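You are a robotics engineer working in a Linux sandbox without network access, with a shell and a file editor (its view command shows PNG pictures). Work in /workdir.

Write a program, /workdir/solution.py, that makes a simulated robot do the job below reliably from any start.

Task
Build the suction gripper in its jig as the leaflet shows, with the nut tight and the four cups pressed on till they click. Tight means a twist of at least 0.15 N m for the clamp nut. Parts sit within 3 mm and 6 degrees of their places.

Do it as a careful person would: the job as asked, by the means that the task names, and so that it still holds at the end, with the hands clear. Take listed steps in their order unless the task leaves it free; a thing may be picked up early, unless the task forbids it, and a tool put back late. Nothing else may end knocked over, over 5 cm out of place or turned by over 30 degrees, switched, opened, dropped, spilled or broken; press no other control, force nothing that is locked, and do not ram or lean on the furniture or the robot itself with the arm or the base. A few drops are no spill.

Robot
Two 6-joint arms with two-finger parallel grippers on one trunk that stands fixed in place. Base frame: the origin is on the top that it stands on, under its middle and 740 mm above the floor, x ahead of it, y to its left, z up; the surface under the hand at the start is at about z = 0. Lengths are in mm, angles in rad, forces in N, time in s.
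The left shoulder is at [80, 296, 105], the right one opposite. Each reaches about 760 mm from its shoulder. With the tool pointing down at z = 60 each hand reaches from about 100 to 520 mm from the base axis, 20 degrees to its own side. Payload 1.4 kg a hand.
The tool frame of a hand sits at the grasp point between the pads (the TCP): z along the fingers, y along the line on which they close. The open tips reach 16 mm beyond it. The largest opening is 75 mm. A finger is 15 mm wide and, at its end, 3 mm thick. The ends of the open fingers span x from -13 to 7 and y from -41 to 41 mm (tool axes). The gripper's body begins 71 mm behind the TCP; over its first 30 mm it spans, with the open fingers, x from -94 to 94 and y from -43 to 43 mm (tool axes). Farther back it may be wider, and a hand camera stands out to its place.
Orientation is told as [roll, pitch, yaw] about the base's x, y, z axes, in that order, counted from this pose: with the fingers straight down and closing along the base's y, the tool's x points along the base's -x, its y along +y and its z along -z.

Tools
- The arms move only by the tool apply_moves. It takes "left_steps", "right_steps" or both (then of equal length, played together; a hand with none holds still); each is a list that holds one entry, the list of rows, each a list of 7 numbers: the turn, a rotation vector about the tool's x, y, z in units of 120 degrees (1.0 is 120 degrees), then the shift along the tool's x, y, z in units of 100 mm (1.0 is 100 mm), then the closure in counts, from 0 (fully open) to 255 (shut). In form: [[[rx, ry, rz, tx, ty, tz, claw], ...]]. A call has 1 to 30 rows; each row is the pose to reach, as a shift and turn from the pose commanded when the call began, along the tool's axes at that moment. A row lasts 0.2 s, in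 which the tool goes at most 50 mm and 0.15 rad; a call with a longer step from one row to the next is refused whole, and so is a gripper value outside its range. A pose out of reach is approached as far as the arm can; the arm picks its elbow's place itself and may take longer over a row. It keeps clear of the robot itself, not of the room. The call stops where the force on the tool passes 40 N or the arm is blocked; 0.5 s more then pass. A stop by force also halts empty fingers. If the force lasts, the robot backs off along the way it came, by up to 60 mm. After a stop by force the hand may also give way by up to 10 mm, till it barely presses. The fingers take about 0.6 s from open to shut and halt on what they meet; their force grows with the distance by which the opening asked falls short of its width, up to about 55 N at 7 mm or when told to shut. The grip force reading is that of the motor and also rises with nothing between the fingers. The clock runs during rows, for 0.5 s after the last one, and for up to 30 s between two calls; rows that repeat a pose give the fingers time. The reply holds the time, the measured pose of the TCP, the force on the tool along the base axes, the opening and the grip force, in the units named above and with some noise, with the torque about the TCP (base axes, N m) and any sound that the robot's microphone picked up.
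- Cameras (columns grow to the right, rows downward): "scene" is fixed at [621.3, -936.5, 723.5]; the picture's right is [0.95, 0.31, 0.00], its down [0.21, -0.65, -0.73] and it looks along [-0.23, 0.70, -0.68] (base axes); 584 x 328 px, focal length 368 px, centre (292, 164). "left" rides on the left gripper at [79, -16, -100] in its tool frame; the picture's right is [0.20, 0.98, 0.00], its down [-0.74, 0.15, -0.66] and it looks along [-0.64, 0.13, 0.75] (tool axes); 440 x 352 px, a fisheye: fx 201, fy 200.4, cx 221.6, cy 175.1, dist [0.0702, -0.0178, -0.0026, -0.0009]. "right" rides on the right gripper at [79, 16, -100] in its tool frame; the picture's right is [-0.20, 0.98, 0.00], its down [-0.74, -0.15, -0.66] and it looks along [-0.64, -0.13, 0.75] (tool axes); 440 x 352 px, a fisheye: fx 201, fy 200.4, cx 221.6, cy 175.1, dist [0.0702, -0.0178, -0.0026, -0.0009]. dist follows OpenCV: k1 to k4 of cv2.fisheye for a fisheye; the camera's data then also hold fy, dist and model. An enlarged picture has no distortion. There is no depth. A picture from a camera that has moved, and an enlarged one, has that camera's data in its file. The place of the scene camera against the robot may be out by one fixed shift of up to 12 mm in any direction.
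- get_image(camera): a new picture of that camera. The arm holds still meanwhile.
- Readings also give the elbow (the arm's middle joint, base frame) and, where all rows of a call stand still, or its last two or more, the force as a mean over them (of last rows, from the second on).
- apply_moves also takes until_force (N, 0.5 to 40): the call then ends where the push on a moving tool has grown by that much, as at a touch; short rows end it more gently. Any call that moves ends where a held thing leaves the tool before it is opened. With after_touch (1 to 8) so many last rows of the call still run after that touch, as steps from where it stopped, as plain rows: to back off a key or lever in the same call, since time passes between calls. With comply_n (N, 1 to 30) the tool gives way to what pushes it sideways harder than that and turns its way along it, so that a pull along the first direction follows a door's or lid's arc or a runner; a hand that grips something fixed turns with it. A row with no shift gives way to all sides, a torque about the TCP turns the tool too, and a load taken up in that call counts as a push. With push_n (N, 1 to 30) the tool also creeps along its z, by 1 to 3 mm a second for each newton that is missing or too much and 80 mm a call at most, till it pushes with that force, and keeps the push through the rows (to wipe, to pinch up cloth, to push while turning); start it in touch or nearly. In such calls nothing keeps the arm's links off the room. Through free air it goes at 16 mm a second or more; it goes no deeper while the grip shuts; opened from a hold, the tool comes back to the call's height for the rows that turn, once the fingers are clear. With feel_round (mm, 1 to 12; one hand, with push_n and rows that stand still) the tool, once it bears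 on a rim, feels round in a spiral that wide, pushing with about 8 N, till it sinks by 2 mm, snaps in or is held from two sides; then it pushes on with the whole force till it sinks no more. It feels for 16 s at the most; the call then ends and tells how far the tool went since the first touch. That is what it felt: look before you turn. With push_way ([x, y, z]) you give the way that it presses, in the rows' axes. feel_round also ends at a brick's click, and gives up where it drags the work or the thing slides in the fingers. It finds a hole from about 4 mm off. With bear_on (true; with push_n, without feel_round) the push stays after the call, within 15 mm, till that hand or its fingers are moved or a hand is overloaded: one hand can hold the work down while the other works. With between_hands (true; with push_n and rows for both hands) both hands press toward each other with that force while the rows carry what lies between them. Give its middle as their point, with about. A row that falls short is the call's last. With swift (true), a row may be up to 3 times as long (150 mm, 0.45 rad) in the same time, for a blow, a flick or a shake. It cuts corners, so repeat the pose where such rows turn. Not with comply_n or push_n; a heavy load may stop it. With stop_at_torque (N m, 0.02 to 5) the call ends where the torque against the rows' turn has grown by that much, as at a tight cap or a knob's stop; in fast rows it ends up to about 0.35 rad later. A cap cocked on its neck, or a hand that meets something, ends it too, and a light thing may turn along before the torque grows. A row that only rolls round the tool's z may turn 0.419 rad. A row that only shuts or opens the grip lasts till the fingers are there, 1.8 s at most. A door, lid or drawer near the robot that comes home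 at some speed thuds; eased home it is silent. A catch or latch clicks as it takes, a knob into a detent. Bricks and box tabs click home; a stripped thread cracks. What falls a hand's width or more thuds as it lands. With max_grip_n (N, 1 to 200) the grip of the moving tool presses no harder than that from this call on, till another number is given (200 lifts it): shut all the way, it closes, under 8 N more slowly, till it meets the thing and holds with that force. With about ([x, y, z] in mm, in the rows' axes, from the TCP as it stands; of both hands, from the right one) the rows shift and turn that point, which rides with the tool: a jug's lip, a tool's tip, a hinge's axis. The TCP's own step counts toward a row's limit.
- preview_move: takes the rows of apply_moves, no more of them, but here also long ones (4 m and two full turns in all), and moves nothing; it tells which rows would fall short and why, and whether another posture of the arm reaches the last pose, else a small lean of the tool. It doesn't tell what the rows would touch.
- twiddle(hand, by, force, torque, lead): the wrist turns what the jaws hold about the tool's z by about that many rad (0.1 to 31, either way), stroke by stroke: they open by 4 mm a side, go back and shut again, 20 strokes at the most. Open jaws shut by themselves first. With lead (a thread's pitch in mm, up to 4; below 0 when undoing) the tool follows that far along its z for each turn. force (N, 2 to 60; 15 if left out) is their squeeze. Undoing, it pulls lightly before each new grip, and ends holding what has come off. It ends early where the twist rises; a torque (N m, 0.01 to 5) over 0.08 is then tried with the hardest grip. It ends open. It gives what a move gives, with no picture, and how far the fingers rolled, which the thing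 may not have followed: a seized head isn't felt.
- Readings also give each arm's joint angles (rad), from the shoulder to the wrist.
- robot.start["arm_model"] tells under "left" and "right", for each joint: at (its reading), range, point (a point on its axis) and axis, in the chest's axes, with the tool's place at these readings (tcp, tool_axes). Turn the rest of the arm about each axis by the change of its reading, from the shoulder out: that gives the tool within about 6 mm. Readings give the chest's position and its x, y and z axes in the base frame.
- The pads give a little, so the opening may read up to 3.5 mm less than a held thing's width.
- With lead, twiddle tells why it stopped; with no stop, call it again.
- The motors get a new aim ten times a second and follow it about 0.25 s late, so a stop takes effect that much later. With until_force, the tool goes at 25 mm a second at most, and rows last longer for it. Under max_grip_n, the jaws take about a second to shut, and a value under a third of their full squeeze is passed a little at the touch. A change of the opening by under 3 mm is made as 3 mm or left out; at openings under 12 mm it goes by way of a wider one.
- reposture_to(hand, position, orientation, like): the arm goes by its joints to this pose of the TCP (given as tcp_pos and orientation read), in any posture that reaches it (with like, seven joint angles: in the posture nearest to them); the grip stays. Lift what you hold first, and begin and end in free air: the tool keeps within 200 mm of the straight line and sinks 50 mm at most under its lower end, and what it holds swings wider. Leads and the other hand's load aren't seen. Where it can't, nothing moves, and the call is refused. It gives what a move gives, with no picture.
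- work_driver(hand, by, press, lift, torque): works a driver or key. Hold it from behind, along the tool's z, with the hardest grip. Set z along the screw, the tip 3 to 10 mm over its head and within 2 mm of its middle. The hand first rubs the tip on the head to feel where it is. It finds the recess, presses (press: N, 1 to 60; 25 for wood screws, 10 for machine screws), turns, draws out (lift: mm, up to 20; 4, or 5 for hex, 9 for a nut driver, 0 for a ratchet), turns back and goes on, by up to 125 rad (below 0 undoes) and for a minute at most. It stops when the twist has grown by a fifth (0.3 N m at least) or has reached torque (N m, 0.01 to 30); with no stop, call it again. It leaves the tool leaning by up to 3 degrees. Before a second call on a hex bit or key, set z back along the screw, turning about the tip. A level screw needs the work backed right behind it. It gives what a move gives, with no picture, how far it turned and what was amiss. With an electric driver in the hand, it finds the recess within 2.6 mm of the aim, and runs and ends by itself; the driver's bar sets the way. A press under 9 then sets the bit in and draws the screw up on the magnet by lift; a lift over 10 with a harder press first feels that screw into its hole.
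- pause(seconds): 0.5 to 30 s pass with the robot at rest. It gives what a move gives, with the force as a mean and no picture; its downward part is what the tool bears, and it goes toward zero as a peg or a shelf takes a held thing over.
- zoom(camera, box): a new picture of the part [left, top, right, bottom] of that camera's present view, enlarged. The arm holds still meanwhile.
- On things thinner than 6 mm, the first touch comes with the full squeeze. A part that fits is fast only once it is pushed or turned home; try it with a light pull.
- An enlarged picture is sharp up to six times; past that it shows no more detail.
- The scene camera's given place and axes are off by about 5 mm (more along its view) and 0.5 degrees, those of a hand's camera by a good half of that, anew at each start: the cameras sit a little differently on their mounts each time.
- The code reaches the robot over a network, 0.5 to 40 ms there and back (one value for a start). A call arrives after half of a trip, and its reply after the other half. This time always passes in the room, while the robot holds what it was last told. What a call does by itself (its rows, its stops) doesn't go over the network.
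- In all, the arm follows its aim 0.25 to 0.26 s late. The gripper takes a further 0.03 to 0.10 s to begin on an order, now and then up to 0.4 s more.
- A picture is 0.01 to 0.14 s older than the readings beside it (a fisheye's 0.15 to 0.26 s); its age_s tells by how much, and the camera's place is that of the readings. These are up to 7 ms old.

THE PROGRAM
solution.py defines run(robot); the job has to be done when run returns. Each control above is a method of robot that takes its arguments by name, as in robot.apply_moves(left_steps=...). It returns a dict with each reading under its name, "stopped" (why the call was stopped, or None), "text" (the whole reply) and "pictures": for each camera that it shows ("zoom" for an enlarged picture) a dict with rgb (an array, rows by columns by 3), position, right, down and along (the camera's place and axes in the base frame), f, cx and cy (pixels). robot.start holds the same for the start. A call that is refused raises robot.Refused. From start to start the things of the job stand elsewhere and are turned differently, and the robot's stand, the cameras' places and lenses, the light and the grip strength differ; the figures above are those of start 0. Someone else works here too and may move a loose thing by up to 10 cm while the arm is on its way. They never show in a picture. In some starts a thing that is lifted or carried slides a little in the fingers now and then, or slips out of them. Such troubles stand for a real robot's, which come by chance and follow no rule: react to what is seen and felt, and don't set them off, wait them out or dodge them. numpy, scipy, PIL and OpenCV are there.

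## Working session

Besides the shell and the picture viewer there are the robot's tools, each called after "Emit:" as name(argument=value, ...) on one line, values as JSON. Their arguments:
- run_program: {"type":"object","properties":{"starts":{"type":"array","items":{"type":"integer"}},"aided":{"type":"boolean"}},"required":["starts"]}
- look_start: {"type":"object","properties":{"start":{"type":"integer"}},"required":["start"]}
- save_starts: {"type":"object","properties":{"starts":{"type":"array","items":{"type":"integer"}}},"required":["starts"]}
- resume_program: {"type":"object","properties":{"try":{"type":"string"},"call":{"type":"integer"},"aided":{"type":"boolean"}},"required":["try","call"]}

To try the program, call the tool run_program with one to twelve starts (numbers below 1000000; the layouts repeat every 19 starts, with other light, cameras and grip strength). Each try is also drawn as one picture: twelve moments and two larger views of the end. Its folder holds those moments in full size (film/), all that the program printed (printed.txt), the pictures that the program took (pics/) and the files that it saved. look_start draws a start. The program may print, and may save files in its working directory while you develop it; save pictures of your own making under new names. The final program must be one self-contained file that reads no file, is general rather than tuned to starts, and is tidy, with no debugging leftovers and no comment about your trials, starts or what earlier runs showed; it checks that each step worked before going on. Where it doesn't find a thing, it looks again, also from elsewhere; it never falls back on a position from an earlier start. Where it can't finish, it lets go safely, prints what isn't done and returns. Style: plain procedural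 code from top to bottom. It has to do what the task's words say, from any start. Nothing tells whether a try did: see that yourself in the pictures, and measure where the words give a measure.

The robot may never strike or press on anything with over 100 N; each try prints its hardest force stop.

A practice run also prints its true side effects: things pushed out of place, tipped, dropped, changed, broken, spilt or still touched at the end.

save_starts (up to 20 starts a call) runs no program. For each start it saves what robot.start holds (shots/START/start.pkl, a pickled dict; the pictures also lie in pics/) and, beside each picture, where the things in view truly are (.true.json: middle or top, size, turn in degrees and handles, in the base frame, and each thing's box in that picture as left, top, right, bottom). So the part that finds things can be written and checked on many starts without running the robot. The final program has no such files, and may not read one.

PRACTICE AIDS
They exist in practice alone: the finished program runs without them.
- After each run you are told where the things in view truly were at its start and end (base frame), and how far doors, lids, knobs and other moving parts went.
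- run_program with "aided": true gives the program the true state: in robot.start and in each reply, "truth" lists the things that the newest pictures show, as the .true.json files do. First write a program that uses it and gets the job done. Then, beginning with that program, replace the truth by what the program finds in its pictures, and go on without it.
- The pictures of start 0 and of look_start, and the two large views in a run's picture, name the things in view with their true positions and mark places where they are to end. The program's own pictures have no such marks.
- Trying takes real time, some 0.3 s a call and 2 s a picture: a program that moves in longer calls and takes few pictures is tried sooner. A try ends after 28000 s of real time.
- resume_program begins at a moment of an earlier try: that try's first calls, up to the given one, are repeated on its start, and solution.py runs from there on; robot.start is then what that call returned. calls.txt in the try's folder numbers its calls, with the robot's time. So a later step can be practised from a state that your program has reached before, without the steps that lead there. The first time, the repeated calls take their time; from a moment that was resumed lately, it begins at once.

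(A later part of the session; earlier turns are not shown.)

```bash
cd /workdir; ls; wc -l src/*; cat src/10_base*; cat src/40_arm*
```

```text
build.py
dev
mont.py
pics
runs
shots
solution.py
src
start0
  133 src/10_base.py
   70 src/20_shapes.py
   88 src/25_kinds.py
  190 src/30_vision.py
  134 src/35_find.py
  279 src/40_arm.py
  342 src/50_survey.py
  104 src/60_plan.py
  191 src/70_handle.py
   34 src/80_job.py
 1565 total
import itertools
import re

import cv2
import numpy as np
from scipy import ndimage
from scipy.optimize import least_squares
from scipy.spatial.transform import Rotation

HANDS = ("left", "right")
S = {}  # everything that the program has learnt about the robot and the table


# ---------------------------------------------------------------- geometry

def shift(x, y=0.0, z=0.0):
    T = np.eye(4)
    T[:3, 3] = x if np.ndim(x) else (x, y, z)
    return T


def turn(axis, angle):
    """Rotation about axis 0, 1 or 2; angle may be an array."""
    angle = np.asarray(angle, float)
    T = np.zeros(angle.shape + (4, 4))
    i, j = (axis + 1) % 3, (axis + 2) % 3
    T[..., axis, axis] = T[..., 3, 3] = 1
    T[..., i, i] = T[..., j, j] = np.cos(angle)
    T[..., j, i] = np.sin(angle)
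    T[..., i, j] = -np.sin(angle)
    return T


def motion(v):
    """Pose from a shift (mm) and a rotation vector (rad)."""
    T = shift(v[:3])
    T[:3, :3] = cv2.Rodrigues(np.array(v[3:], float))[0]
    return T


def vector(T):
    return np.r_[T[:3, 3], Rotation.from_matrix(T[:3, :3]).as_rotvec()]


def inv(T):
    return np.linalg.inv(T)


def moved(T, points):
    return np.asarray(points, float) @ T[:3, :3].T + T[:3, 3]


def upright(x, y, yaw=0.0, z=0.0):
    return shift(x, y, z) @ turn(2, yaw)


def yaw_of(T):
    return np.arctan2(T[1, 0], T[0, 0])


def lean_of(T):
    return np.arccos(np.clip(T[2, 2], -1, 1))


def wrap(angle, period=2 * np.pi):
    return (angle + period / 2) % period - period / 2


def norm(v):
    return np.linalg.norm(v, axis=-1)


def unit(v):
    return v / (norm(v)[..., None] + 1e-12)


def between(A, B, part):
    """The pose that lies this part of the straight way from A to B."""
    return A @ motion(part * vector(inv(A) @ B))


# -------------------------------------------------------------- kinematics

DOWN = np.diag([-1.0, 1.0, -1.0, 1.0])
AXES = (2, 1, 1, 1, 0, 2)
LINKS = ((20, 0, 0), (0, 0, 264), (-60, 0, 245), (0, 0, 74), (0, 0, 0), (44, 0, 166.2))
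Q_LOW = np.array([-2.5, -1.5, 0.45, -1.50, -1.45, -1.99])
Q_HIGH = np.array([2.5, 2.0, 2.95, 1.50, 1.45, 1.99])


def link_frames(hand, q):
    """The frame at the far end of each link; the last one is the tool's."""
    q = np.asarray(q, float)
    T, frames = shift(S[hand]["base"]), []
    for j in range(6):
        T = T @ turn(AXES[j], q[..., j]) @ shift(*LINKS[j])
        frames.append(T)
    return frames


def forward(hand, q):
    return link_frames(hand, q)[-1]


def inverse(hand, T):
    """Joint angles for a tool pose, or for many; NaN where it is too far."""
    R = T[..., :3, :3]
    wrist = T[..., :3, 3] - R @ np.array(LINKS[5]) - S[hand]["base"]
    swing = np.arctan2(wrist[..., 1], wrist[..., 0])
    M = turn(2, -swing)[..., :3, :3] @ R
    pitch = np.arctan2(M[..., 0, 2], M[..., 2, 2]) % (2 * np.pi)
    r = np.hypot(wrist[..., 0], wrist[..., 1]) - LINKS[0][0] - LINKS[3][2] * np.sin(pitch)
    z = wrist[..., 2] - LINKS[3][2] * np.cos(pitch)
    upper, fore = LINKS[1][2], np.hypot(LINKS[2][0], LINKS[2][2])
    with np.errstate(invalid="ignore"):
        bend = np.arccos((r * r + z * z - upper ** 2 - fore ** 2) / (2 * upper * fore))
    shoulder = np.arctan2(r, z) - np.arctan2(fore * np.sin(bend), upper + fore * np.cos(bend))
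    elbow = bend + np.arctan2(-LINKS[2][0], LINKS[2][2])
    return np.stack([swing, shoulder, elbow, pitch - shoulder - elbow,
                     -np.arcsin(np.clip(M[..., 1, 2], -1, 1)),
                     np.arctan2(M[..., 1, 0], M[..., 1, 1])], -1)


def in_range(q, margin=0.0):
    return np.all((q >= Q_LOW + margin) & (q <= Q_HIGH - margin), axis=-1)


def jacobian(hand, q):
    """Shift (mm) and turn (rad) of the TCP in base axes for each rad of a joint."""
    frames = [shift(S[hand]["base"])] + link_frames(hand, q)
    axes = np.array([frames[j + 1][:3, AXES[j]] for j in range(6)])
    levers = np.array([frames[6][:3, 3] - frames[j][:3, 3] for j in range(6)])
    return np.vstack([np.cross(axes, levers).T, axes.T])


# ---------------------------------------------------- where the hands truly are
# The readings are off by a turn in each joint, the play in the gears, and the seats of the arm and the gripper.

PLAY = np.array([2.6, 0.5, 0.8, 1.2, 1.9, 0.8]) / 1000
DOUBT = np.r_[[0.06] * 6, [0.5] * 6, 20, 20, 6, 0.008, 0.008, 0.02, [8] * 3, [0.01] * 3]


def note(reply):
    """Takes in the readings and sounds of a reply."""
    for hand, side in zip(HANDS, (-1, 1)):
        arm, read = S[hand], np.eye(4)
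        read[:3, :3] = Rotation.from_euler("xyz", reply[hand + "_orientation"]).as_matrix()
        read = shift(reply[hand + "_tcp_pos"]) @ read @ DOWN
        q = (np.delete(reply[hand + "_joint angles"], 2) - [0, 0, 0, 0, np.pi / 2, 0]) * [side, 1, 1, 1, side, side]
        rough, weight = forward(hand, q), np.array([20] * 3 + [3000] * 3)
        miss = np.r_[read[:3, 3] - rough[:3, 3], vector(read @ inv(rough))[3:]] * weight
        J = jacobian(hand, q) * weight[:, None]
        q = q + np.linalg.solve(J.T @ J + 1e6 * np.eye(6), J.T @ miss)
        slack = np.clip(arm["slack"] - (q - arm.get("q", q)), -PLAY, PLAY)
        arm.update(q=q, slack=slack, links=q + slack * arm["play"], gap=reply[hand + "_finger_gap"],
                   force=np.array(reply[hand + "_wrist_force"]))
    S["heard"] += " ".join(line for line in reply["text"].splitlines() if not line.startswith((*HANDS, "chest", "t:")))
    S["t"] = reply["t"]  # dev
    return reply


def tool_at(hand, links=None):
    """The true pose of the tool, now or at other angles."""
    arm = S[hand]
    return arm["stand"] @ forward(hand, (arm["links"] if links is None else links) + arm["offsets"]) @ arm["mount"]


def angles_for(hand, T):
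    arm = S[hand]
    return inverse(hand, inv(arm["stand"]) @ T @ inv(arm["mount"])) - arm["offsets"]


def adopt(hand, errors):
    arm = S[hand]
    stand = shift(arm["base"]) @ motion(errors[12:18]) @ shift(-arm["base"])
    arm.update(errors=errors, offsets=errors[:6], play=1 + errors[6:12], stand=stand,
               mount=arm["told lens"] @ motion(errors[18:]) @ inv(arm["lens"]))
    arm["links"] = arm["q"] + arm["slack"] * arm["play"]


def learn_errors(hand, sightings):
    """Fits an arm's errors to its sightings of the jig."""
    arm = S[hand]
    q, slack, seen, weights = (np.array([s[key] for s in sightings]) for key in ("q", "slack", "seen", "weight"))

    def misses(errors):
        adopt(hand, errors)
        off = inv(S["jig"]["pose"]) @ tool_at(hand, q + slack * arm["play"]) @ arm["lens"] @ seen
        off = np.c_[off[:, :3, 3], Rotation.from_matrix(off[:, :3, :3]).as_rotvec()]
        return np.r_[np.einsum("nij,ni->nj", weights, off).ravel(), errors / DOUBT]

    adopt(hand, least_squares(misses, arm["errors"], x_scale=DOUBT, loss="soft_l1", f_scale=2, max_nfev=25).x)
    S["rms"] = misses(arm["errors"])[:-24].std()  # dev


# ------------------------------------------------------------ keeping clear

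def true_frames(hand, links):
    arm = S[hand]
    frames = [arm["stand"] @ F for F in link_frames(hand, links + arm["offsets"])]
    return frames[:5] + [frames[5] @ arm["mount"]]


def arm_hulls(hand, links=None):
    F = true_frames(hand, S[hand]["links"] if links is None else links)
    foot = S[hand]["stand"] @ shift(*S[hand]["base"][:2])
    return [drum(48, 0, 150, foot), hull(-40, 40, -105, 105, 0, 4, frame=foot), drum(42, -264, 45, F[1]),
            hull(-40, 105, -42, 42, -285, -165, frame=F[2]), drum(38, -245, 40, F[2]), drum(50, -74, 45, F[3]),
            drum(40, -200, -100, F[5] @ shift(-44)), hull(-94, 10, -70, 70, -101, -42, frame=F[5]),
            hull(-45, 7, -55, 55, -42, 16, frame=F[5]), hull(0, 95, -30, 30, -135, -85, frame=F[5])]


def gripper_balls(hand, gap):
    """The gripper as balls (x, y, z, radius) in the tool's axes; those of the fingers are mere points."""
    cuts, balls = np.array(FINGER_CUTS[::-1]), []
    for z in (16, 13.5, 8, 1, -6, -13, -22, -32, -42):
        back, front, recess, thick = (np.interp(z, cuts[:, 0], cuts[:, k]) for k in range(1, 5))
        balls += [(x, side * (gap / 2 + y), z, 0) for x in np.linspace(back, front, 2 + int((front - back) / 14))
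                  for y in (recess, thick) for side in (1, -1)]
    for x in np.linspace(-83, -1, 5):
        balls += [(x, y, -55, 14) for y in np.linspace(-1, 1, 5) * (gap / 2 + 19)]
        balls += [(x, y, -82, 20) for y in (-27, 0, 27)]
    camera = S[hand]["lens"][:3, 3]
    balls += [(*(camera + (camera - [-10, 0, -135]) * -k / 5), 13) for k in range(1, 5)]
    return np.array(balls + [(*(camera + [4, 0, -5]), 18), (-44, 0, -125, 40), (-44, 0, -175, 46), (-44, 0, -235, 52)])


def load_balls(kind, grip):
    """A held part as balls in the tool's axes."""
    balls = []
    for T, half, rounding in KINDS[kind]["hulls"]:
        radius = min(half)
        lines = [np.linspace(radius - h, h - radius, 1 + int(np.ceil(2 * (h - radius) / max(radius, 8)))) for h in half]
        balls += [(*centre, radius) for centre in moved(grip @ T, np.stack(np.meshgrid(*lines), -1).reshape(-1, 3))]
    return np.array(balls)


def thing_hulls(but=()):
    things = [thing for thing in S["things"] if thing["state"] != "held" and not any(thing is b for b in but)]
    return [(thing["pose"] @ T, half, rounding) for thing in things for T, half, rounding in KINDS[thing["kind"]]["hulls"]]


def obstacles(hand, but=(), other_parked=False):
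    """The hulls of all that a hand has to keep clear of."""
    other = HANDS[1 - HANDS.index(hand)]
    return thing_hulls(but) + arm_hulls(other, S[other]["rest"] if other_parked else None) + arm_hulls(hand)[:2]


def distances(points, one_hull):
    T, half, rounding = one_hull
    d = np.abs((points - T[:3, 3]) @ T[:3, :3]) - half + [rounding, rounding, 0]
    flat = np.hypot(np.maximum(d[..., 0], 0), np.maximum(d[..., 1], 0)) + np.minimum(np.maximum(d[..., 0], d[..., 1]), 0) - rounding
    return np.hypot(np.maximum(flat, 0), np.maximum(d[..., 2], 0)) + np.minimum(np.maximum(flat, d[..., 2]), 0)


def clearance(tools, balls, hulls, most=30.0):
    """For each tool pose, how far its balls stay from the hulls (up to most), and from the table."""
    points = balls[:, :3] @ tools[:, :3, :3].transpose(0, 2, 1) + tools[:, None, :3, 3]
    middle = np.array([-10, 0, -70])
    middles, extent = tools[:, :3, :3] @ middle + tools[:, :3, 3], (norm(balls[:, :3] - middle) + balls[:, 3]).max()
    lowest, room = (points[..., 2] - balls[:, 3]).min(1), np.full(len(tools), most)
    for one in hulls:
        top = one[0][2, 3] + np.abs(one[0][2, :3]) @ one[1]
        near = np.flatnonzero((distances(middles, one) < extent + room) & (lowest < top + room))
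        room[near] = np.minimum(room[near], (distances(points[near], one) - balls[:, 3]).min(1, initial=most))
    return room, lowest


def balls_now(hand, gap=None):
    arm = S[hand]
    balls = gripper_balls(hand, max(arm["gap"], gap or 0))
    return np.vstack([balls, load_balls(arm["load"]["kind"], arm["grip"])]) if arm["load"] else balls


def spaced(hand, corners, mm, rad):
    """Joint angles along straight legs between corners, with steps of the tool no longer than given."""
    path = [corners[0]]
    for a, b in zip(corners, corners[1:]):
        T = forward(hand, np.linspace(a, b, 5))
        cosine = (np.einsum("nij,nij->n", T[1:, :3, :3], T[:-1, :3, :3]) - 1) / 2
        steps = 4 * max(norm(np.diff(T[:, :3, 3], axis=0)).max() / mm, np.arccos(np.clip(cosine, -1, 1)).max() / rad)
        path += list(np.linspace(a, b, 1 + max(1, int(np.ceil(steps))))[1:])


def way_to(hand, goal, gap=None):
    """Corners of a way through the joints' angles that rises over the small things and keeps clear of the rest."""
    start, balls, hulls = S[hand]["links"], balls_now(hand, gap), obstacles(hand)

    def spare(corners):
        path = spaced(hand, corners, 12, 0.08)
        tools = tool_at(hand, path)
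        room, lowest = clearance(tools, balls, hulls)
        gone = np.r_[0, np.cumsum(norm(np.diff(tools[:, :3, 3], axis=0)))]
        aside = [norm(tools[:, :2, 3] - tools[end, :2, 3]) for end in (0, -1)]
        wanted = np.minimum.reduce([room[0] - 2 + 0.1 * gone, room[-1] - 2 + 0.1 * (gone[-1] - gone), np.full(len(path), 22)])
        height = np.minimum.reduce([lowest[0] - 4 + 0.5 * aside[0], lowest[-1] - 4 + 0.5 * aside[1], np.full(len(path), 92)])
        return min((room - wanted).min(), (lowest - height).min())

    def lifted(q, lift, fold):
        return np.clip(q + np.array([0, -lift - fold, fold, 0, 0, 0]), Q_LOW, Q_HIGH)

    ways = [[start, goal]]
    for lift, fold in itertools.product((0.08, 0.16, 0.3, 0.5), (0, 0.3, 0.7)):
        a, b = lifted(start, lift, fold), lifted(goal, lift, fold)
        ways += [[start, a, goal], [start, b, goal], [start, a, b, goal]]
    ways.sort(key=lambda way: np.abs(np.diff(way, axis=0) * [1, 1.5, 1.2, 0.6, 0.5, 0.5]).max(1).sum() + 0.05 * len(way))
    for _ in range(150):
        lift, fold = S["dice"].uniform(0.05, 0.5, 2), S["dice"].uniform(-0.2, 0.8, 2)
        middle = np.clip((start + goal) / 2 + S["dice"].normal([0, -0.6, 0.2, 0, 0, 0], [0.4, 0.3, 0.4, 0.3, 0.3, 0.6]), Q_LOW, Q_HIGH)
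        ways.append([start, lifted(start, lift[0], fold[0]), middle, lifted(goal, lift[1], fold[1]), goal])
    return next((way for way in ways if spare(np.array(way)) >= 0), None)


# ------------------------------------------------------------------- moving

LAG = np.array([6, 18, 16, 18, 14, 12]) / 1000  # how far friction holds a joint behind its order
LEVERS = np.array([330, 320, 260, 240, 170, 90])


def claw_for(gap):
    return int(np.clip(round(255 * (1 - gap / 75)), 0, 255))


def reset_aim(hand):
    """Orders the arm to where it is, so that its commanded pose is known again."""
    arm = S[hand]
    T = forward(hand, arm["q"])
    angles = Rotation.from_matrix((T @ DOWN)[:3, :3]).as_euler("xyz")
    arm["aim"] = arm["q"]
    note(S["robot"].reposture_to(hand=hand, position=T[:3, 3].tolist(), orientation=angles.tolist()))


def send(hand, orders, gap=None, **options):
    """Plays joint orders as rows; gap is the opening asked. Returns False where a call was cut short."""
    arm = S[hand]
    if gap is not None:
        arm["claw"] = claw_for(gap)
    orders = spaced(hand, [arm["aim"], *np.clip(orders, Q_LOW - 0.03, Q_HIGH + 0.03)], 46, 0.14)[1:]
    for rows in np.array_split(orders, -(-len(orders) // 30)):
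        steps = [vector(step) for step in inv(forward(hand, arm["aim"])) @ forward(hand, rows)]
        steps = [[*(v[3:] / np.radians(120)), *(v[:3] / 100), arm["claw"]] for v in steps]
        before = len(S["heard"])
        reply = note(S["robot"].apply_moves(**{hand + "_steps": [steps]}, **options))
        arm["aim"] = rows[-1]
        data("send", hand, rows, arm["q"], arm["force"], arm["gap"])  # dev
        if re.sub(r"stops so far: \d+(, the hardest at \d+ N)?", "", S["heard"][before:]).strip(): log("HEARD", S["heard"][before:])  # dev
        if reply["stopped"] or re.search("short|out of reach", S["heard"][before:]):
            reset_aim(hand)
            return False
    return True


def follow(hand, path, gap=None):
    """Moves along a path of link angles, leading each joint by its friction, and comes to rest at the end."""
    arm = S[hand]
    lead = np.tanh(np.diff(path, axis=0) * max(len(path) - 1, 1) / 0.004)
    orders = path[1:] + lead * (LAG + PLAY * arm["play"])
    return send(hand, [*orders, orders[-1], orders[-1] - lead[-1] * LAG], gap)


def travel(hand, goal, gap=None):
    """Goes to link angles by a clear way. Returns whether it got there."""
    way = way_to(hand, goal, gap)
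    if way is None: log("no way", hand, S[hand]["links"], goal)  # dev
    return way is not None and follow(hand, spaced(hand, way, 38, 0.115), gap)


def glide(hand, T, gap=None, step=15.0):
    """Goes to a tool pose in a straight line, as nearly as the joints allow."""
    now = tool_at(hand)
    way = vector(inv(now) @ T)
    count = int(np.ceil(max(norm(way[:3]) / step, norm(way[3:]) / 0.08, 1)))
    path = angles_for(hand, np.array([between(now, T, k / count) for k in range(1, count + 1)]))
    path = np.clip(path[~np.isnan(path).any(1)], Q_LOW - 0.02, Q_HIGH + 0.02)
    return len(path) > 0 and follow(hand, np.vstack([S[hand]["links"], path]), gap)


def miss_of(hand, T, points):
    """How far points of the tool are from their places at T; height counts less, and a turn over 50 mm."""
    now = tool_at(hand)
    return max(norm((moved(now, points) - moved(T, points)) * [1, 1, 0.5]).max(), 50 * norm(vector(inv(now) @ T)[3:]))


def settle(hand, T, tolerance, points=((0, 0, 7),), rounds=7):
    """Nudges the sticking joints with short pulses until the tool is at T."""
    arm, goal, push = S[hand], angles_for(hand, T), LAG.copy()
    trace = []  # dev
    for _ in range(rounds):
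        trace.append(round(float(miss_of(hand, T, points)), 1))  # dev
        if np.isnan(goal).any() or miss_of(hand, T, points) < tolerance:
            break
        short = goal - arm["links"]
        way = np.sign(short) * (np.abs(short) * LEVERS > 0.35 * tolerance)
        order = np.where(way, goal + way * PLAY * arm["play"], arm["q"])
        q0 = arm["q"]  # dev
        send(hand, [order + way * push] * 3 + [order])
        data("pulse", q0, order, way * push, arm["q"])  # dev
        push = np.clip(push + np.clip(0.7 * way * (goal - arm["links"]), -0.004, 0.003), 0.4 * LAG, 1.8 * LAG)
    log("   settle", trace, round(miss_of(hand, T, points), 1), (goal - arm["links"]) * 1000)  # dev
    return miss_of(hand, T, points) < 2.5 * tolerance


def above(hand, T, height):
    """A tool pose this much over T; where the joints forbid that, it is tipped outward or drawn back a little."""
    outward = turn(2, np.arctan2(*(T[:2, 3] - S[hand]["base"][:2])[::-1]))
    for tip, back in ((0, 0), (0.1, 0), (0, 10), (0.2, 0), (0, 25), (0.3, 0), (0, 45), (0.45, 0)):
        P = shift(T[:3, 3] + [0, 0, height] - back * outward[:3, 0])
        P[:3, :3] = (outward @ turn(1, -tip) @ inv(outward) @ T)[:3, :3]
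        if in_range(angles_for(hand, P)):
            break
    return P
```

```bash
cd /workdir; cat src/20_shapes.py src/25_kinds.py src/30_vision.py
```

```text
# ------------------------------------------------------------------ shapes
# A shape is a list of convex solids, each with the colour it has in soft light.

WHITE, TABLE, BLACK, STEEL = (165, 165, 158), (78, 80, 82), (30, 30, 31), (135, 136, 137)
BRASS, ORANGE, BLUE, RED = (115, 85, 20), (150, 72, 22), (15, 55, 115), (112, 16, 12)
FINGER, GREEN = (45, 45, 45), (20, 75, 40)


def solid(low, high, colour, frame=np.eye(4), step=2.5, marks=3):
    """The solid between two anticlockwise rings of corners, with points along its edges.

    marks says which edges count: none (0), those of the lower ring (1), or all (3).
    """
    low, high = moved(frame, low), moved(frame, high)
    n = len(low)
    nxt = np.roll(np.arange(n), -1)
    sides = unit(np.cross(high[nxt] - low, high - low[nxt]))
    caps = [unit(np.cross(ring - ring.mean(0), ring[nxt] - ring.mean(0)).sum(0)) for ring in (low, high)]
    normals = np.vstack([sides, -caps[0], caps[1]])
    corners = np.vstack([low, high])
    edges = []
    for i in range(n):
        for a, b, face in ((low[i], low[nxt[i]], n), (high[i], high[nxt[i]], n + 1), (low[i], high[i], (i - 1) % n))[:marks]:
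            count = max(1, round(norm(b - a) / step))
            edges += [np.r_[a + (b - a) * (k + 0.5) / count, unit(b - a), normals[i], normals[face]]
                      for k in range(count)]
    middle = (corners.min(0) + corners.max(0)) / 2
    return dict(normals=normals, offsets=(corners @ normals.T).max(0), corners=corners, middle=middle,
                radius=norm(corners - middle).max(), colour=np.array(colour, float),
                edges=np.array(edges).reshape(-1, 12))


def placed(shape, T):
    """A shape moved into other axes."""
    R = T[:3, :3].T
    return [dict(part, normals=part["normals"] @ R, offsets=part["offsets"] + part["normals"] @ R @ T[:3, 3],
                 corners=moved(T, part["corners"]), middle=moved(T, part["middle"]),
                 edges=np.c_[moved(T, part["edges"][:, :3]), (part["edges"][:, 3:].reshape(-1, 3) @ R).reshape(-1, 9)])
            for part in shape]


def ring(radius, z, x=0.0, y=0.0, n=28):
    a = (np.arange(n) + 0.5) * 2 * np.pi / n
    return np.c_[x + radius * np.cos(a), y + radius * np.sin(a), np.full(n, float(z))]


def oblong(x0, x1, y0, y1, z, rounding=0.0):
    points = []
    for k, (x, y) in enumerate(((x1, y1), (x0, y1), (x0, y0), (x1, y0))):
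        centre = np.array([x, y]) - rounding * np.sign([x - (x0 + x1) / 2, y - (y0 + y1) / 2])
        for a in (k + np.linspace(0, 1, 4 if rounding else 1)) * np.pi / 2:
            points.append([*(centre + rounding * np.array([np.cos(a), np.sin(a)])), z])
    return np.array(points)


def block(x0, x1, y0, y1, z0, z1, colour, rounding=0.0, **more):
    return [solid(oblong(x0, x1, y0, y1, z0, rounding), oblong(x0, x1, y0, y1, z1, rounding), colour, **more)]


def turned(profile, colour, x=0.0, y=0.0, n=28, **more):
    """A round body from its (radius, height) profile."""
    return [solid(ring(r0, z0, x, y, n), ring(r1, z1, x, y, n), colour, **more)
            for (r0, z0), (r1, z1) in zip(profile, profile[1:]) if z1 > z0]


def bore(radius, z, colour, x=0.0, y=0.0, shade=0.4):
    """The mouth of a hole, as a dark disc; only its near rim makes a sharp edge."""
    return turned([(radius, z), (radius, z + 0.02)], shade * np.array(colour), x, y, n=20, marks=1, step=1.5)


def across(profile, colour, z, n=20):
    """A round body that lies along x at height z."""
    return turned(profile, colour, n=n, frame=shift(0, 0, z) @ turn(1, np.pi / 2))


def hull(x0, x1, y0, y1, z0, z1, rounding=0.0, frame=np.eye(4)):
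    """A box with rounded upright edges, for keeping clear of: its pose, half sizes and rounding."""
    low, high = np.array([x0, y0, z0], float), np.array([x1, y1, z1], float)
    return frame @ shift((low + high) / 2), (high - low) / 2, rounding


def drum(radius, z0, z1, frame=np.eye(4)):
    return hull(-radius, radius, -radius, radius, z0, z1, radius, frame)


def filled(hulls, margin=0.0):
    """Hulls as a shape that can hide other things."""
    return [s for T, (x, y, z), rounding in hulls
            for s in block(-x - margin, x + margin, -y - margin, y + margin, -z - margin, z + margin, FINGER,
                           0.9 * rounding, frame=T, marks=0)]


def fingers(gap):
    """Both fingers in the tool's axes, from their back edge, front edge, recess and thickness at each depth."""
    shape = []
    for side in (1, -1):
        cuts = [oblong(back, front, *sorted((side * (gap / 2 + recess), side * (gap / 2 + thick))), z)
                for z, back, front, recess, thick in FINGER_CUTS]
        shape += [solid(low, high, FINGER, step=1.5, marks=3 * (k < 3)) for k, (high, low) in enumerate(zip(cuts, cuts[1:]))]
    return shape + block(-94, 10, -70, 70, -101, -64, FINGER, marks=0)


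FINGER_CUTS = ((16, 1, 5.5, 0, 1.5), (13.5, -7, 7, 0, 2), (-12, -28, 7, 0, 6.5), (-42, -45, 7, 1.8, 19), (-64, -58, 7, 2, 30))
SEATS = ((95, 0), (-95, 0), (0, 60), (0, -60))
FLOOR = 11  # height of the bottom of the jig's holes
SHEET = shift(0, -96, 0) @ turn(0, 1.082)  # the leaflet's face on its stand
COIL = np.array([[7 * np.cos(2 * np.pi * t), 7 * np.sin(2 * np.pi * t), 1 + 5.5 * np.clip(t, 0, 4)] for t in np.arange(-0.5, 5, 0.05)])
MAST = shift(0, 0, 85) @ turn(1, -0.3)

# tint: the map in which a kind stands out; middle: a point well inside it; size: its radius seen from above;
# folds: how often it fits onto itself in one turn (0 for a round thing).
KINDS = {
    "jig": dict(
        tint="light", middle=(0, 0, 23), size=140, folds=2, hulls=[hull(-120, 120, -82, 82, 0, 23, 10)],
        shape=block(-120, 120, -82, 82, FLOOR, 23, WHITE, 10, step=6) + block(-120, 120, -82, 82, 0, FLOOR, BLACK, 10, marks=0)
        + block(-26, 26, -26, 26, 23, 23.02, TABLE, marks=1) + [s for x, y in SEATS for s in bore(10, 23, WHITE, x, y)]),
    "leaflet": dict(
        tint="busy", middle=(0, -26, 131), size=220, folds=1, hulls=[hull(-210, 210, 0, 300, -120, 0, frame=SHEET)],
        shape=block(-210, 210, 0, 297, -1, 0, WHITE, frame=SHEET, step=8)),
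    "wall": dict(hulls=[hull(-2000, 2000, 0, 900, -800, 1500)], shape=[]),
    "tray": dict(
        tint="green", middle=(0, 0, 20), size=65, folds=0, hulls=[drum(72, 0, 32), drum(36, 0, 72)],
        shape=turned([(55, 0), (55, 28)], GREEN)),
    "mast": dict(
        tint="light", middle=(0, 0, 30), size=55, folds=0,
        hulls=[drum(60, 0, 42), drum(45, 0, 110), drum(30, 0, 900, MAST)], shape=turned([(55, 0), (55, 38)], STEEL)),
    "hub": dict(
        tint="light", middle=(0, 0, 22), size=35, folds=4, hulls=[hull(-25, 25, -25, 25, 0, 22), drum(7, 0, 69)],
        shape=block(-25, 25, -25, 25, 0, 22, STEEL) + turned([(7, 22), (7, 58.5), (4, 58.5), (4, 68), (3, 69)], STEEL)),
    "stem": dict(
        tint="brass", middle=(0, 0, 16), size=9, folds=0, hulls=[drum(9, 0, 22), drum(5, 0, 71)],
        shape=turned([(9, 0), (9, 22), (5, 22), (5, 62.5), (4, 62.5), (4, 69.8), (2.8, 71)], BRASS, step=1.5)),
    "long arm": dict(
        tint="blue", middle=(0, 0, 12), size=110, folds=2, hulls=[hull(-110, 110, -12, 12, 0, 16)],
        shape=block(-110, -12.5, -12, 12, 0, 16, BLUE) + block(12.5, 110, -12, 12, 0, 16, BLUE)
        + block(-12.5, 12.5, -12, 12, 0, 8, BLUE) + bore(7.6, 8, BLUE) + bore(5.6, 16, BLUE, 95) + bore(5.6, 16, BLUE, -95)),
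    "short arm": dict(
        tint="red", middle=(0, 0, 12), size=76, folds=2, hulls=[hull(-12, 12, -75, 75, 0, 16), hull(-3, 3, -20, 20, 0, 22)],
        shape=block(-12, 12, -75, -12.5, 0, 16, RED) + block(-12, 12, 12.5, 75, 0, 16, RED)
        + block(-12, 12, -12.5, 12.5, 8, 16, RED) + bore(7.6, 16, RED) + bore(5.6, 16, RED, 0, 60) + bore(5.6, 16, RED, 0, -60)
        + [s for y in (17, -17) for s in turned([(2.5, 16), (2.5, 22)], STEEL, 0, y, n=10, marks=0)]),
    "ejector": dict(
        tint="dark", middle=(0, 0, 14), size=30, folds=1, hulls=[hull(-15, 15, -24, 24, 0, 22), hull(-29, 38, -8, 8, 3, 19)],
        shape=block(-15, 15, -24, 24, 0, 22, BLACK, 3) + across([(7.75, 15), (7.75, 37), (6.75, 38)], WHITE, 11)
        + across([(5.3, -26), (5.3, -15)], BRASS, 11) + across([(5.5, -29), (5.5, -26)], BLUE, 11)
        + bore(7.3, 22, BLACK) + bore(2.8, 22, BLACK, 0, 17) + bore(2.8, 22, BLACK, 0, -17)),
    "nut": dict(
        tint="brass", middle=(0, 0, 12), size=15, folds=0, hulls=[drum(15, 0, 18)],
        shape=turned([(8.3, 0), (8.3, 5), (14.9, 5), (14.9, 17), (14, 18)], BRASS, step=1.5) + bore(4.4, 18, BRASS)),
    "spring": dict(
        tint="busy", middle=(0, 0, 12), size=8, folds=0, hulls=[drum(8, 0, 24)],
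        shape=turned([(7.8, 0.5), (7.8, 23.3)], STEEL, step=1.5) + bore(6, 23.3, STEEL, shade=0.6)),
    "cup": dict(
        tint="orange", middle=(0, 0, 22), size=20, folds=0, hulls=[drum(20, 10, 31), drum(10, 0, 31)],
        shape=turned([(10, 0), (10, 10), (17, 14.6), (17, 15.2), (11.3, 20), (20, 30), (20, 30.8)], ORANGE, step=1.5)),
}


# ------------------------------------------------------------------ vision

def prepared(picture, pose=None):
    """Adds the camera's pose and the picture as lightness and two white-balanced colour planes."""
    told = shift(picture["position"])
    told[:3, :3] = Rotation.from_matrix(np.c_[picture["right"], picture["down"], picture["along"]]).as_matrix()
    rgb = picture["rgb"].astype(np.float32)
    sample = rgb[::4, ::4].reshape(-1, 3)
    sample = sample[(np.ptp(sample, axis=1) < 0.3 * sample.max(1)) & (sample.min(1) > 25) & (sample.max(1) < 250)]
    if len(sample) > 200:
        rgb /= np.median(sample / sample.mean(1, keepdims=True), axis=0).astype(np.float32)
    return dict(picture, told=told, pose=told if pose is None else pose, balanced=rgb, planes=planes_of(rgb),
                size=rgb.shape[1::-1], tints={})


def planes_of(rgb):
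    return rgb @ np.array([[0.3, 1, 0.5], [0.55, -1, 0.5], [0.15, 0, -1]], np.float32)


def project(picture, points):
    """Pixels of points given in the camera's own axes."""
    x, y, z = np.moveaxis(np.asarray(points, float), -1, 0)
    if picture.get("model") == "fisheye":
        r = np.hypot(x, y) + 1e-9
        t = np.minimum(np.arctan2(r, z), 1.4)
        scale = t * np.polyval([*picture["dist"][::-1], 1], t * t) / r
    else:
        scale = 1 / np.maximum(z, 1e-3)
    return np.stack([picture["f"] * scale * x + picture["cx"] - 0.5,
                     picture.get("fy", picture["f"]) * scale * y + picture["cy"] - 0.5], -1)


def pixels(picture, points):
    return project(picture, moved(inv(picture["pose"]), points))


def inside(picture, uv, border=2.0):
    return np.all((uv >= border) & (uv <= np.array(picture["size"]) - 1 - border), axis=-1)


def sampled(image, uv):
    flat = np.ascontiguousarray(uv, np.float32).reshape(-1, uv.shape[-2], 2)
    values = cv2.remap(image, flat, None, cv2.INTER_LINEAR, borderMode=cv2.BORDER_REPLICATE)
    return values.reshape(uv.shape[:-1] + image.shape[2:])


def cast(eye, rays, bodies):
    """Distance to, and shaded colour of, what each ray meets among (shape, pose) bodies."""
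    depth, colour = np.full(len(rays), 1e9), np.tile(np.array(TABLE, float), (len(rays), 1))
    for shape, T in bodies:
        origin, local = moved(inv(T), eye), rays @ T[:3, :3]
        for part in shape:
            towards = part["middle"] - origin
            near = np.flatnonzero((local @ towards) ** 2 > towards @ towards - part["radius"] ** 2)
            if not len(near):
                continue
            slope = local[near] @ part["normals"].T
            t = (part["offsets"] - part["normals"] @ origin) / np.where(np.abs(slope) < 1e-9, 1e-9, slope)
            entries = np.where(slope < -1e-9, t, -1e9)
            enter, leave = entries.max(1), np.where(slope >= -1e-9, t, 1e9).min(1)
            hit = (enter < leave) & (enter > 0) & (enter < depth[near])
            up = part["normals"][entries.argmax(1)[hit]] @ T[2, :3]
            depth[near[hit]] = enter[hit]
            colour[near[hit]] = part["colour"] * (0.62 + 0.38 * np.maximum(up, -0.5))[:, None]
    return depth, colour


def outline(picture, shape, T, others, most=500):
    """Visible edge points of a shape: own coordinates, normals in the picture, and the change of colour across."""
    eye = picture["pose"][:3, 3]
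    edges = np.vstack([part["edges"] for part in shape])
    sight = moved(inv(T), eye) - edges[:, :3]
    front = np.c_[np.sum(sight * edges[:, 6:9], 1), np.sum(sight * edges[:, 9:], 1)] > 0
    crease = front.all(1) & (np.sum(edges[:, 6:9] * edges[:, 9:], 1) < 0.6)
    edges = edges[(front[:, 0] != front[:, 1]) | crease]
    edges = edges[inside(picture, pixels(picture, moved(T, edges[:, :3])), 4)]
    edges = edges[np.linspace(0, len(edges) - 1, min(len(edges), 2 * most)).astype(int)]
    points, along = moved(T, edges[:, :3]), edges[:, 3:6] @ T[:3, :3].T
    reach = norm(points - eye)
    across = unit(np.cross(along, points - eye))
    uv = pixels(picture, points)
    tangent = unit(pixels(picture, points + 0.1 * along) - uv)
    normal = np.c_[-tangent[:, 1], tangent[:, 0]]
    px_per_mm = np.sum((pixels(picture, points + 0.1 * across) - uv) * normal, 1) / 0.1
    aside = across / np.where(np.abs(px_per_mm) < 1e-3, 1e-3, px_per_mm)[:, None]
    rays = unit(points - eye + np.array([-2.5, -0.3, 0.3, 2.5])[:, None, None] * aside)
    depth, colour = cast(eye, rays.reshape(-1, 3), [(shape, T), *others])
    depth, colour = depth.reshape(4, -1), planes_of(colour.reshape(4, -1, 3))
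    change = colour[2] - colour[1]
    clean = np.maximum(norm(colour[0] - colour[1]), norm(colour[3] - colour[2])) < 0.45 * norm(change)
    keep = clean & (norm(change) > 12) & (depth[1:3].min(0) > reach - 0.6 - 3 * norm(aside))
    return edges[keep, :3], normal[keep], change[keep]


def responses(picture, uv, normal, change, reach):
    """How strongly the picture shows the expected change at each half pixel along the normals."""
    steps = np.arange(-reach - 2, reach + 2.1, 0.5)
    line = uv[:, None] + steps[:, None] * normal[:, None]
    tangent = np.c_[-normal[:, 1], normal[:, 0]][:, None]
    profile = sum(sampled(picture["planes"], line + k * tangent) for k in (-1.2, 0, 1.2)) / 3
    slope = ndimage.gaussian_filter1d(profile, 1.8, axis=1, order=1) * 2
    coloured = norm(change[:, 1:]) > 25
    wanted = unit(change * np.where(coloured[:, None], [0.05, 1, 1], [1, 0, 0]))
    response = np.einsum("nsc,nc->ns", slope, wanted)
    response[~coloured] -= 0.5 * norm(slope[~coloured][..., 1:])
    response[~inside(picture, line, 1)] = 0
    return steps[4:-4], response[:, 4:-4]


def matches(picture, uv, normal, change, reach):
    """Offset along each normal to the likeliest edge, and its strength."""
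    steps, response = responses(picture, uv, normal, change, reach)
    peak = (response[:, 1:-1] > response[:, :-2]) & (response[:, 1:-1] >= response[:, 2:])
    merit = np.where(peak, np.minimum(response[:, 1:-1], 25) * np.exp(-(steps[1:-1] / reach) ** 2), 0)
    best, rows = merit.argmax(1) + 1, np.arange(len(uv))
    a, b, c = response[rows, best - 1], response[rows, best], response[rows, best + 1]
    return steps[best] + 0.25 * np.clip((a - c) / np.minimum(a - 2 * b + c, -1e-6), -1, 1), np.where(merit.max(1) > 0, b, 0)


def fit_pose(pictures, shape, T0, spread, others=(), reaches=(8, 4, 2.5), frame=None, start=np.zeros(6), most=500):
    """Moves a shape until its edges lie on those in the pictures.

    spread says how far it may be from T0, in mm and rad along the axes of frame (its own, if none is given).
    Returns the pose, the share of its edges that were found, their number, and the pose's covariance.
    """
    frame = T0 if frame is None else frame
    x, rest = np.array(start, float), inv(frame) @ T0
    prior, nudges = np.diag(1 / np.square(spread)), np.diag([0.01] * 3 + [1e-4] * 3)
    share, count, stiffness = 0.0, 0, prior
    for reach in reaches:
        T, found = frame @ motion(x) @ rest, []
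        for picture in pictures:
            points, normal, change = outline(picture, shape, T, others, most)
            if len(points):
                uv = pixels(picture, moved(T, points))
                offset, strength = matches(picture, uv, normal, change, reach)
                found.append((picture, points, normal, np.sum(uv * normal, 1) + offset, strength))
        if not found:
            return T, 0.0, 0, inv(prior)
        strength = np.concatenate([f[4] for f in found])
        trust = np.clip((strength - 1) / 3, 0, 1)

        def misses(v):
            P = frame @ motion(v) @ rest
            return np.concatenate([np.sum(pixels(f[0], moved(P, f[1])) * f[2], 1) - f[3] for f in found])

        for scale in np.geomspace(0.6 * reach, max(0.15 * reach, 0.5), 4):
            miss = misses(x)
            J = np.array([(misses(x + nudge) - miss) / nudge.sum() for nudge in nudges])
            weight = trust / (1 + (miss / scale) ** 2) ** 2 / (2 * scale) ** 2
            stiffness = (J * weight) @ J.T + prior
            x = x - np.linalg.solve(stiffness, (J * weight) @ miss + prior @ x)
        good = (np.abs(misses(x)) < 0.48 * reach) & (strength > 1.8)
        share, count = good.mean(), int(good.sum())
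    return frame @ motion(x) @ rest, share, count, inv(stiffness)


def fit_coil(picture, T0, spread, others, frame):
    """Moves a spring until its wire lies on the bright ridges of a picture; returns its pose and how well it fits."""
    eye, middle = picture["pose"][:3, 3], moved(T0, [0, 0, 12])
    blur = max(0.5 * scale_at(picture, middle), 0.5)
    light = np.log(picture["planes"][..., 0] + 4)
    ridges = np.tanh((cv2.GaussianBlur(light, (0, 0), blur) - cv2.GaussianBlur(light, (0, 0), 3 * blur)) / 0.08)
    mask, gleam = open_view(picture, others), 0.7 * unit(unit(eye - middle) + [0, 0, 1])
    sizes = np.r_[spread, 2]
    x = S["dice"].uniform(-1.6, 1.6, (3000, 7)) * sizes
    for narrow in (0.8, 0.5, 0.3, 0.15):
        own = COIL @ (inv(frame) @ T0 @ turn(2, x[:, 6]))[:, :3, :3].transpose(0, 2, 1) + (inv(frame) @ T0)[:3, 3]
        own = own @ Rotation.from_rotvec(x[:, 3:6]).as_matrix().transpose(0, 2, 1) + x[:, None, :3]
        wire = moved(frame, own) + gleam
        uv, gaps = pixels(picture, wire), pixels(picture, wire - 2.75 * T0[:3, 2])
        seen = sampled(mask, uv) * sampled(mask, gaps)
        merit = ((sampled(ridges, uv) - sampled(ridges, gaps)) * seen).sum(1) / np.maximum(seen.sum(1), 60)
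        order = np.argsort(0.004 * np.square(x / sizes)[:, :6].sum(1) - merit)
        best, share = x[order[0]], 1.8 * merit[order[0]]
        x = np.repeat(x[order[:25]], 24, 0)
        x[1:] += narrow * S["dice"].normal(size=x[1:].shape) * np.minimum(sizes, [1, 1, 1, 0.06, 0.06, 0.06, 0.5])
    return frame @ motion(best[:6]) @ inv(frame) @ T0 @ turn(2, best[6]), share


def fit_kind(picture, kind, T0, spread, others, reach, frame):
    """Fits a thing whose edges lie within reach (mm) of where they are at T0; returns its pose and how well it fits."""
    if kind == "spring":
        return fit_coil(picture, T0, spread, others, frame)
    scale = scale_at(picture, moved(T0, KINDS[kind]["middle"]))
    last = max(2.5, 0.6 * scale)
    first = max(1.2 * last, reach * scale)
    return fit_pose([picture], KINDS[kind]["shape"], T0, spread, others, np.geomspace(first, last, 2 + int(np.log2(first / last))), frame)[:2]
```

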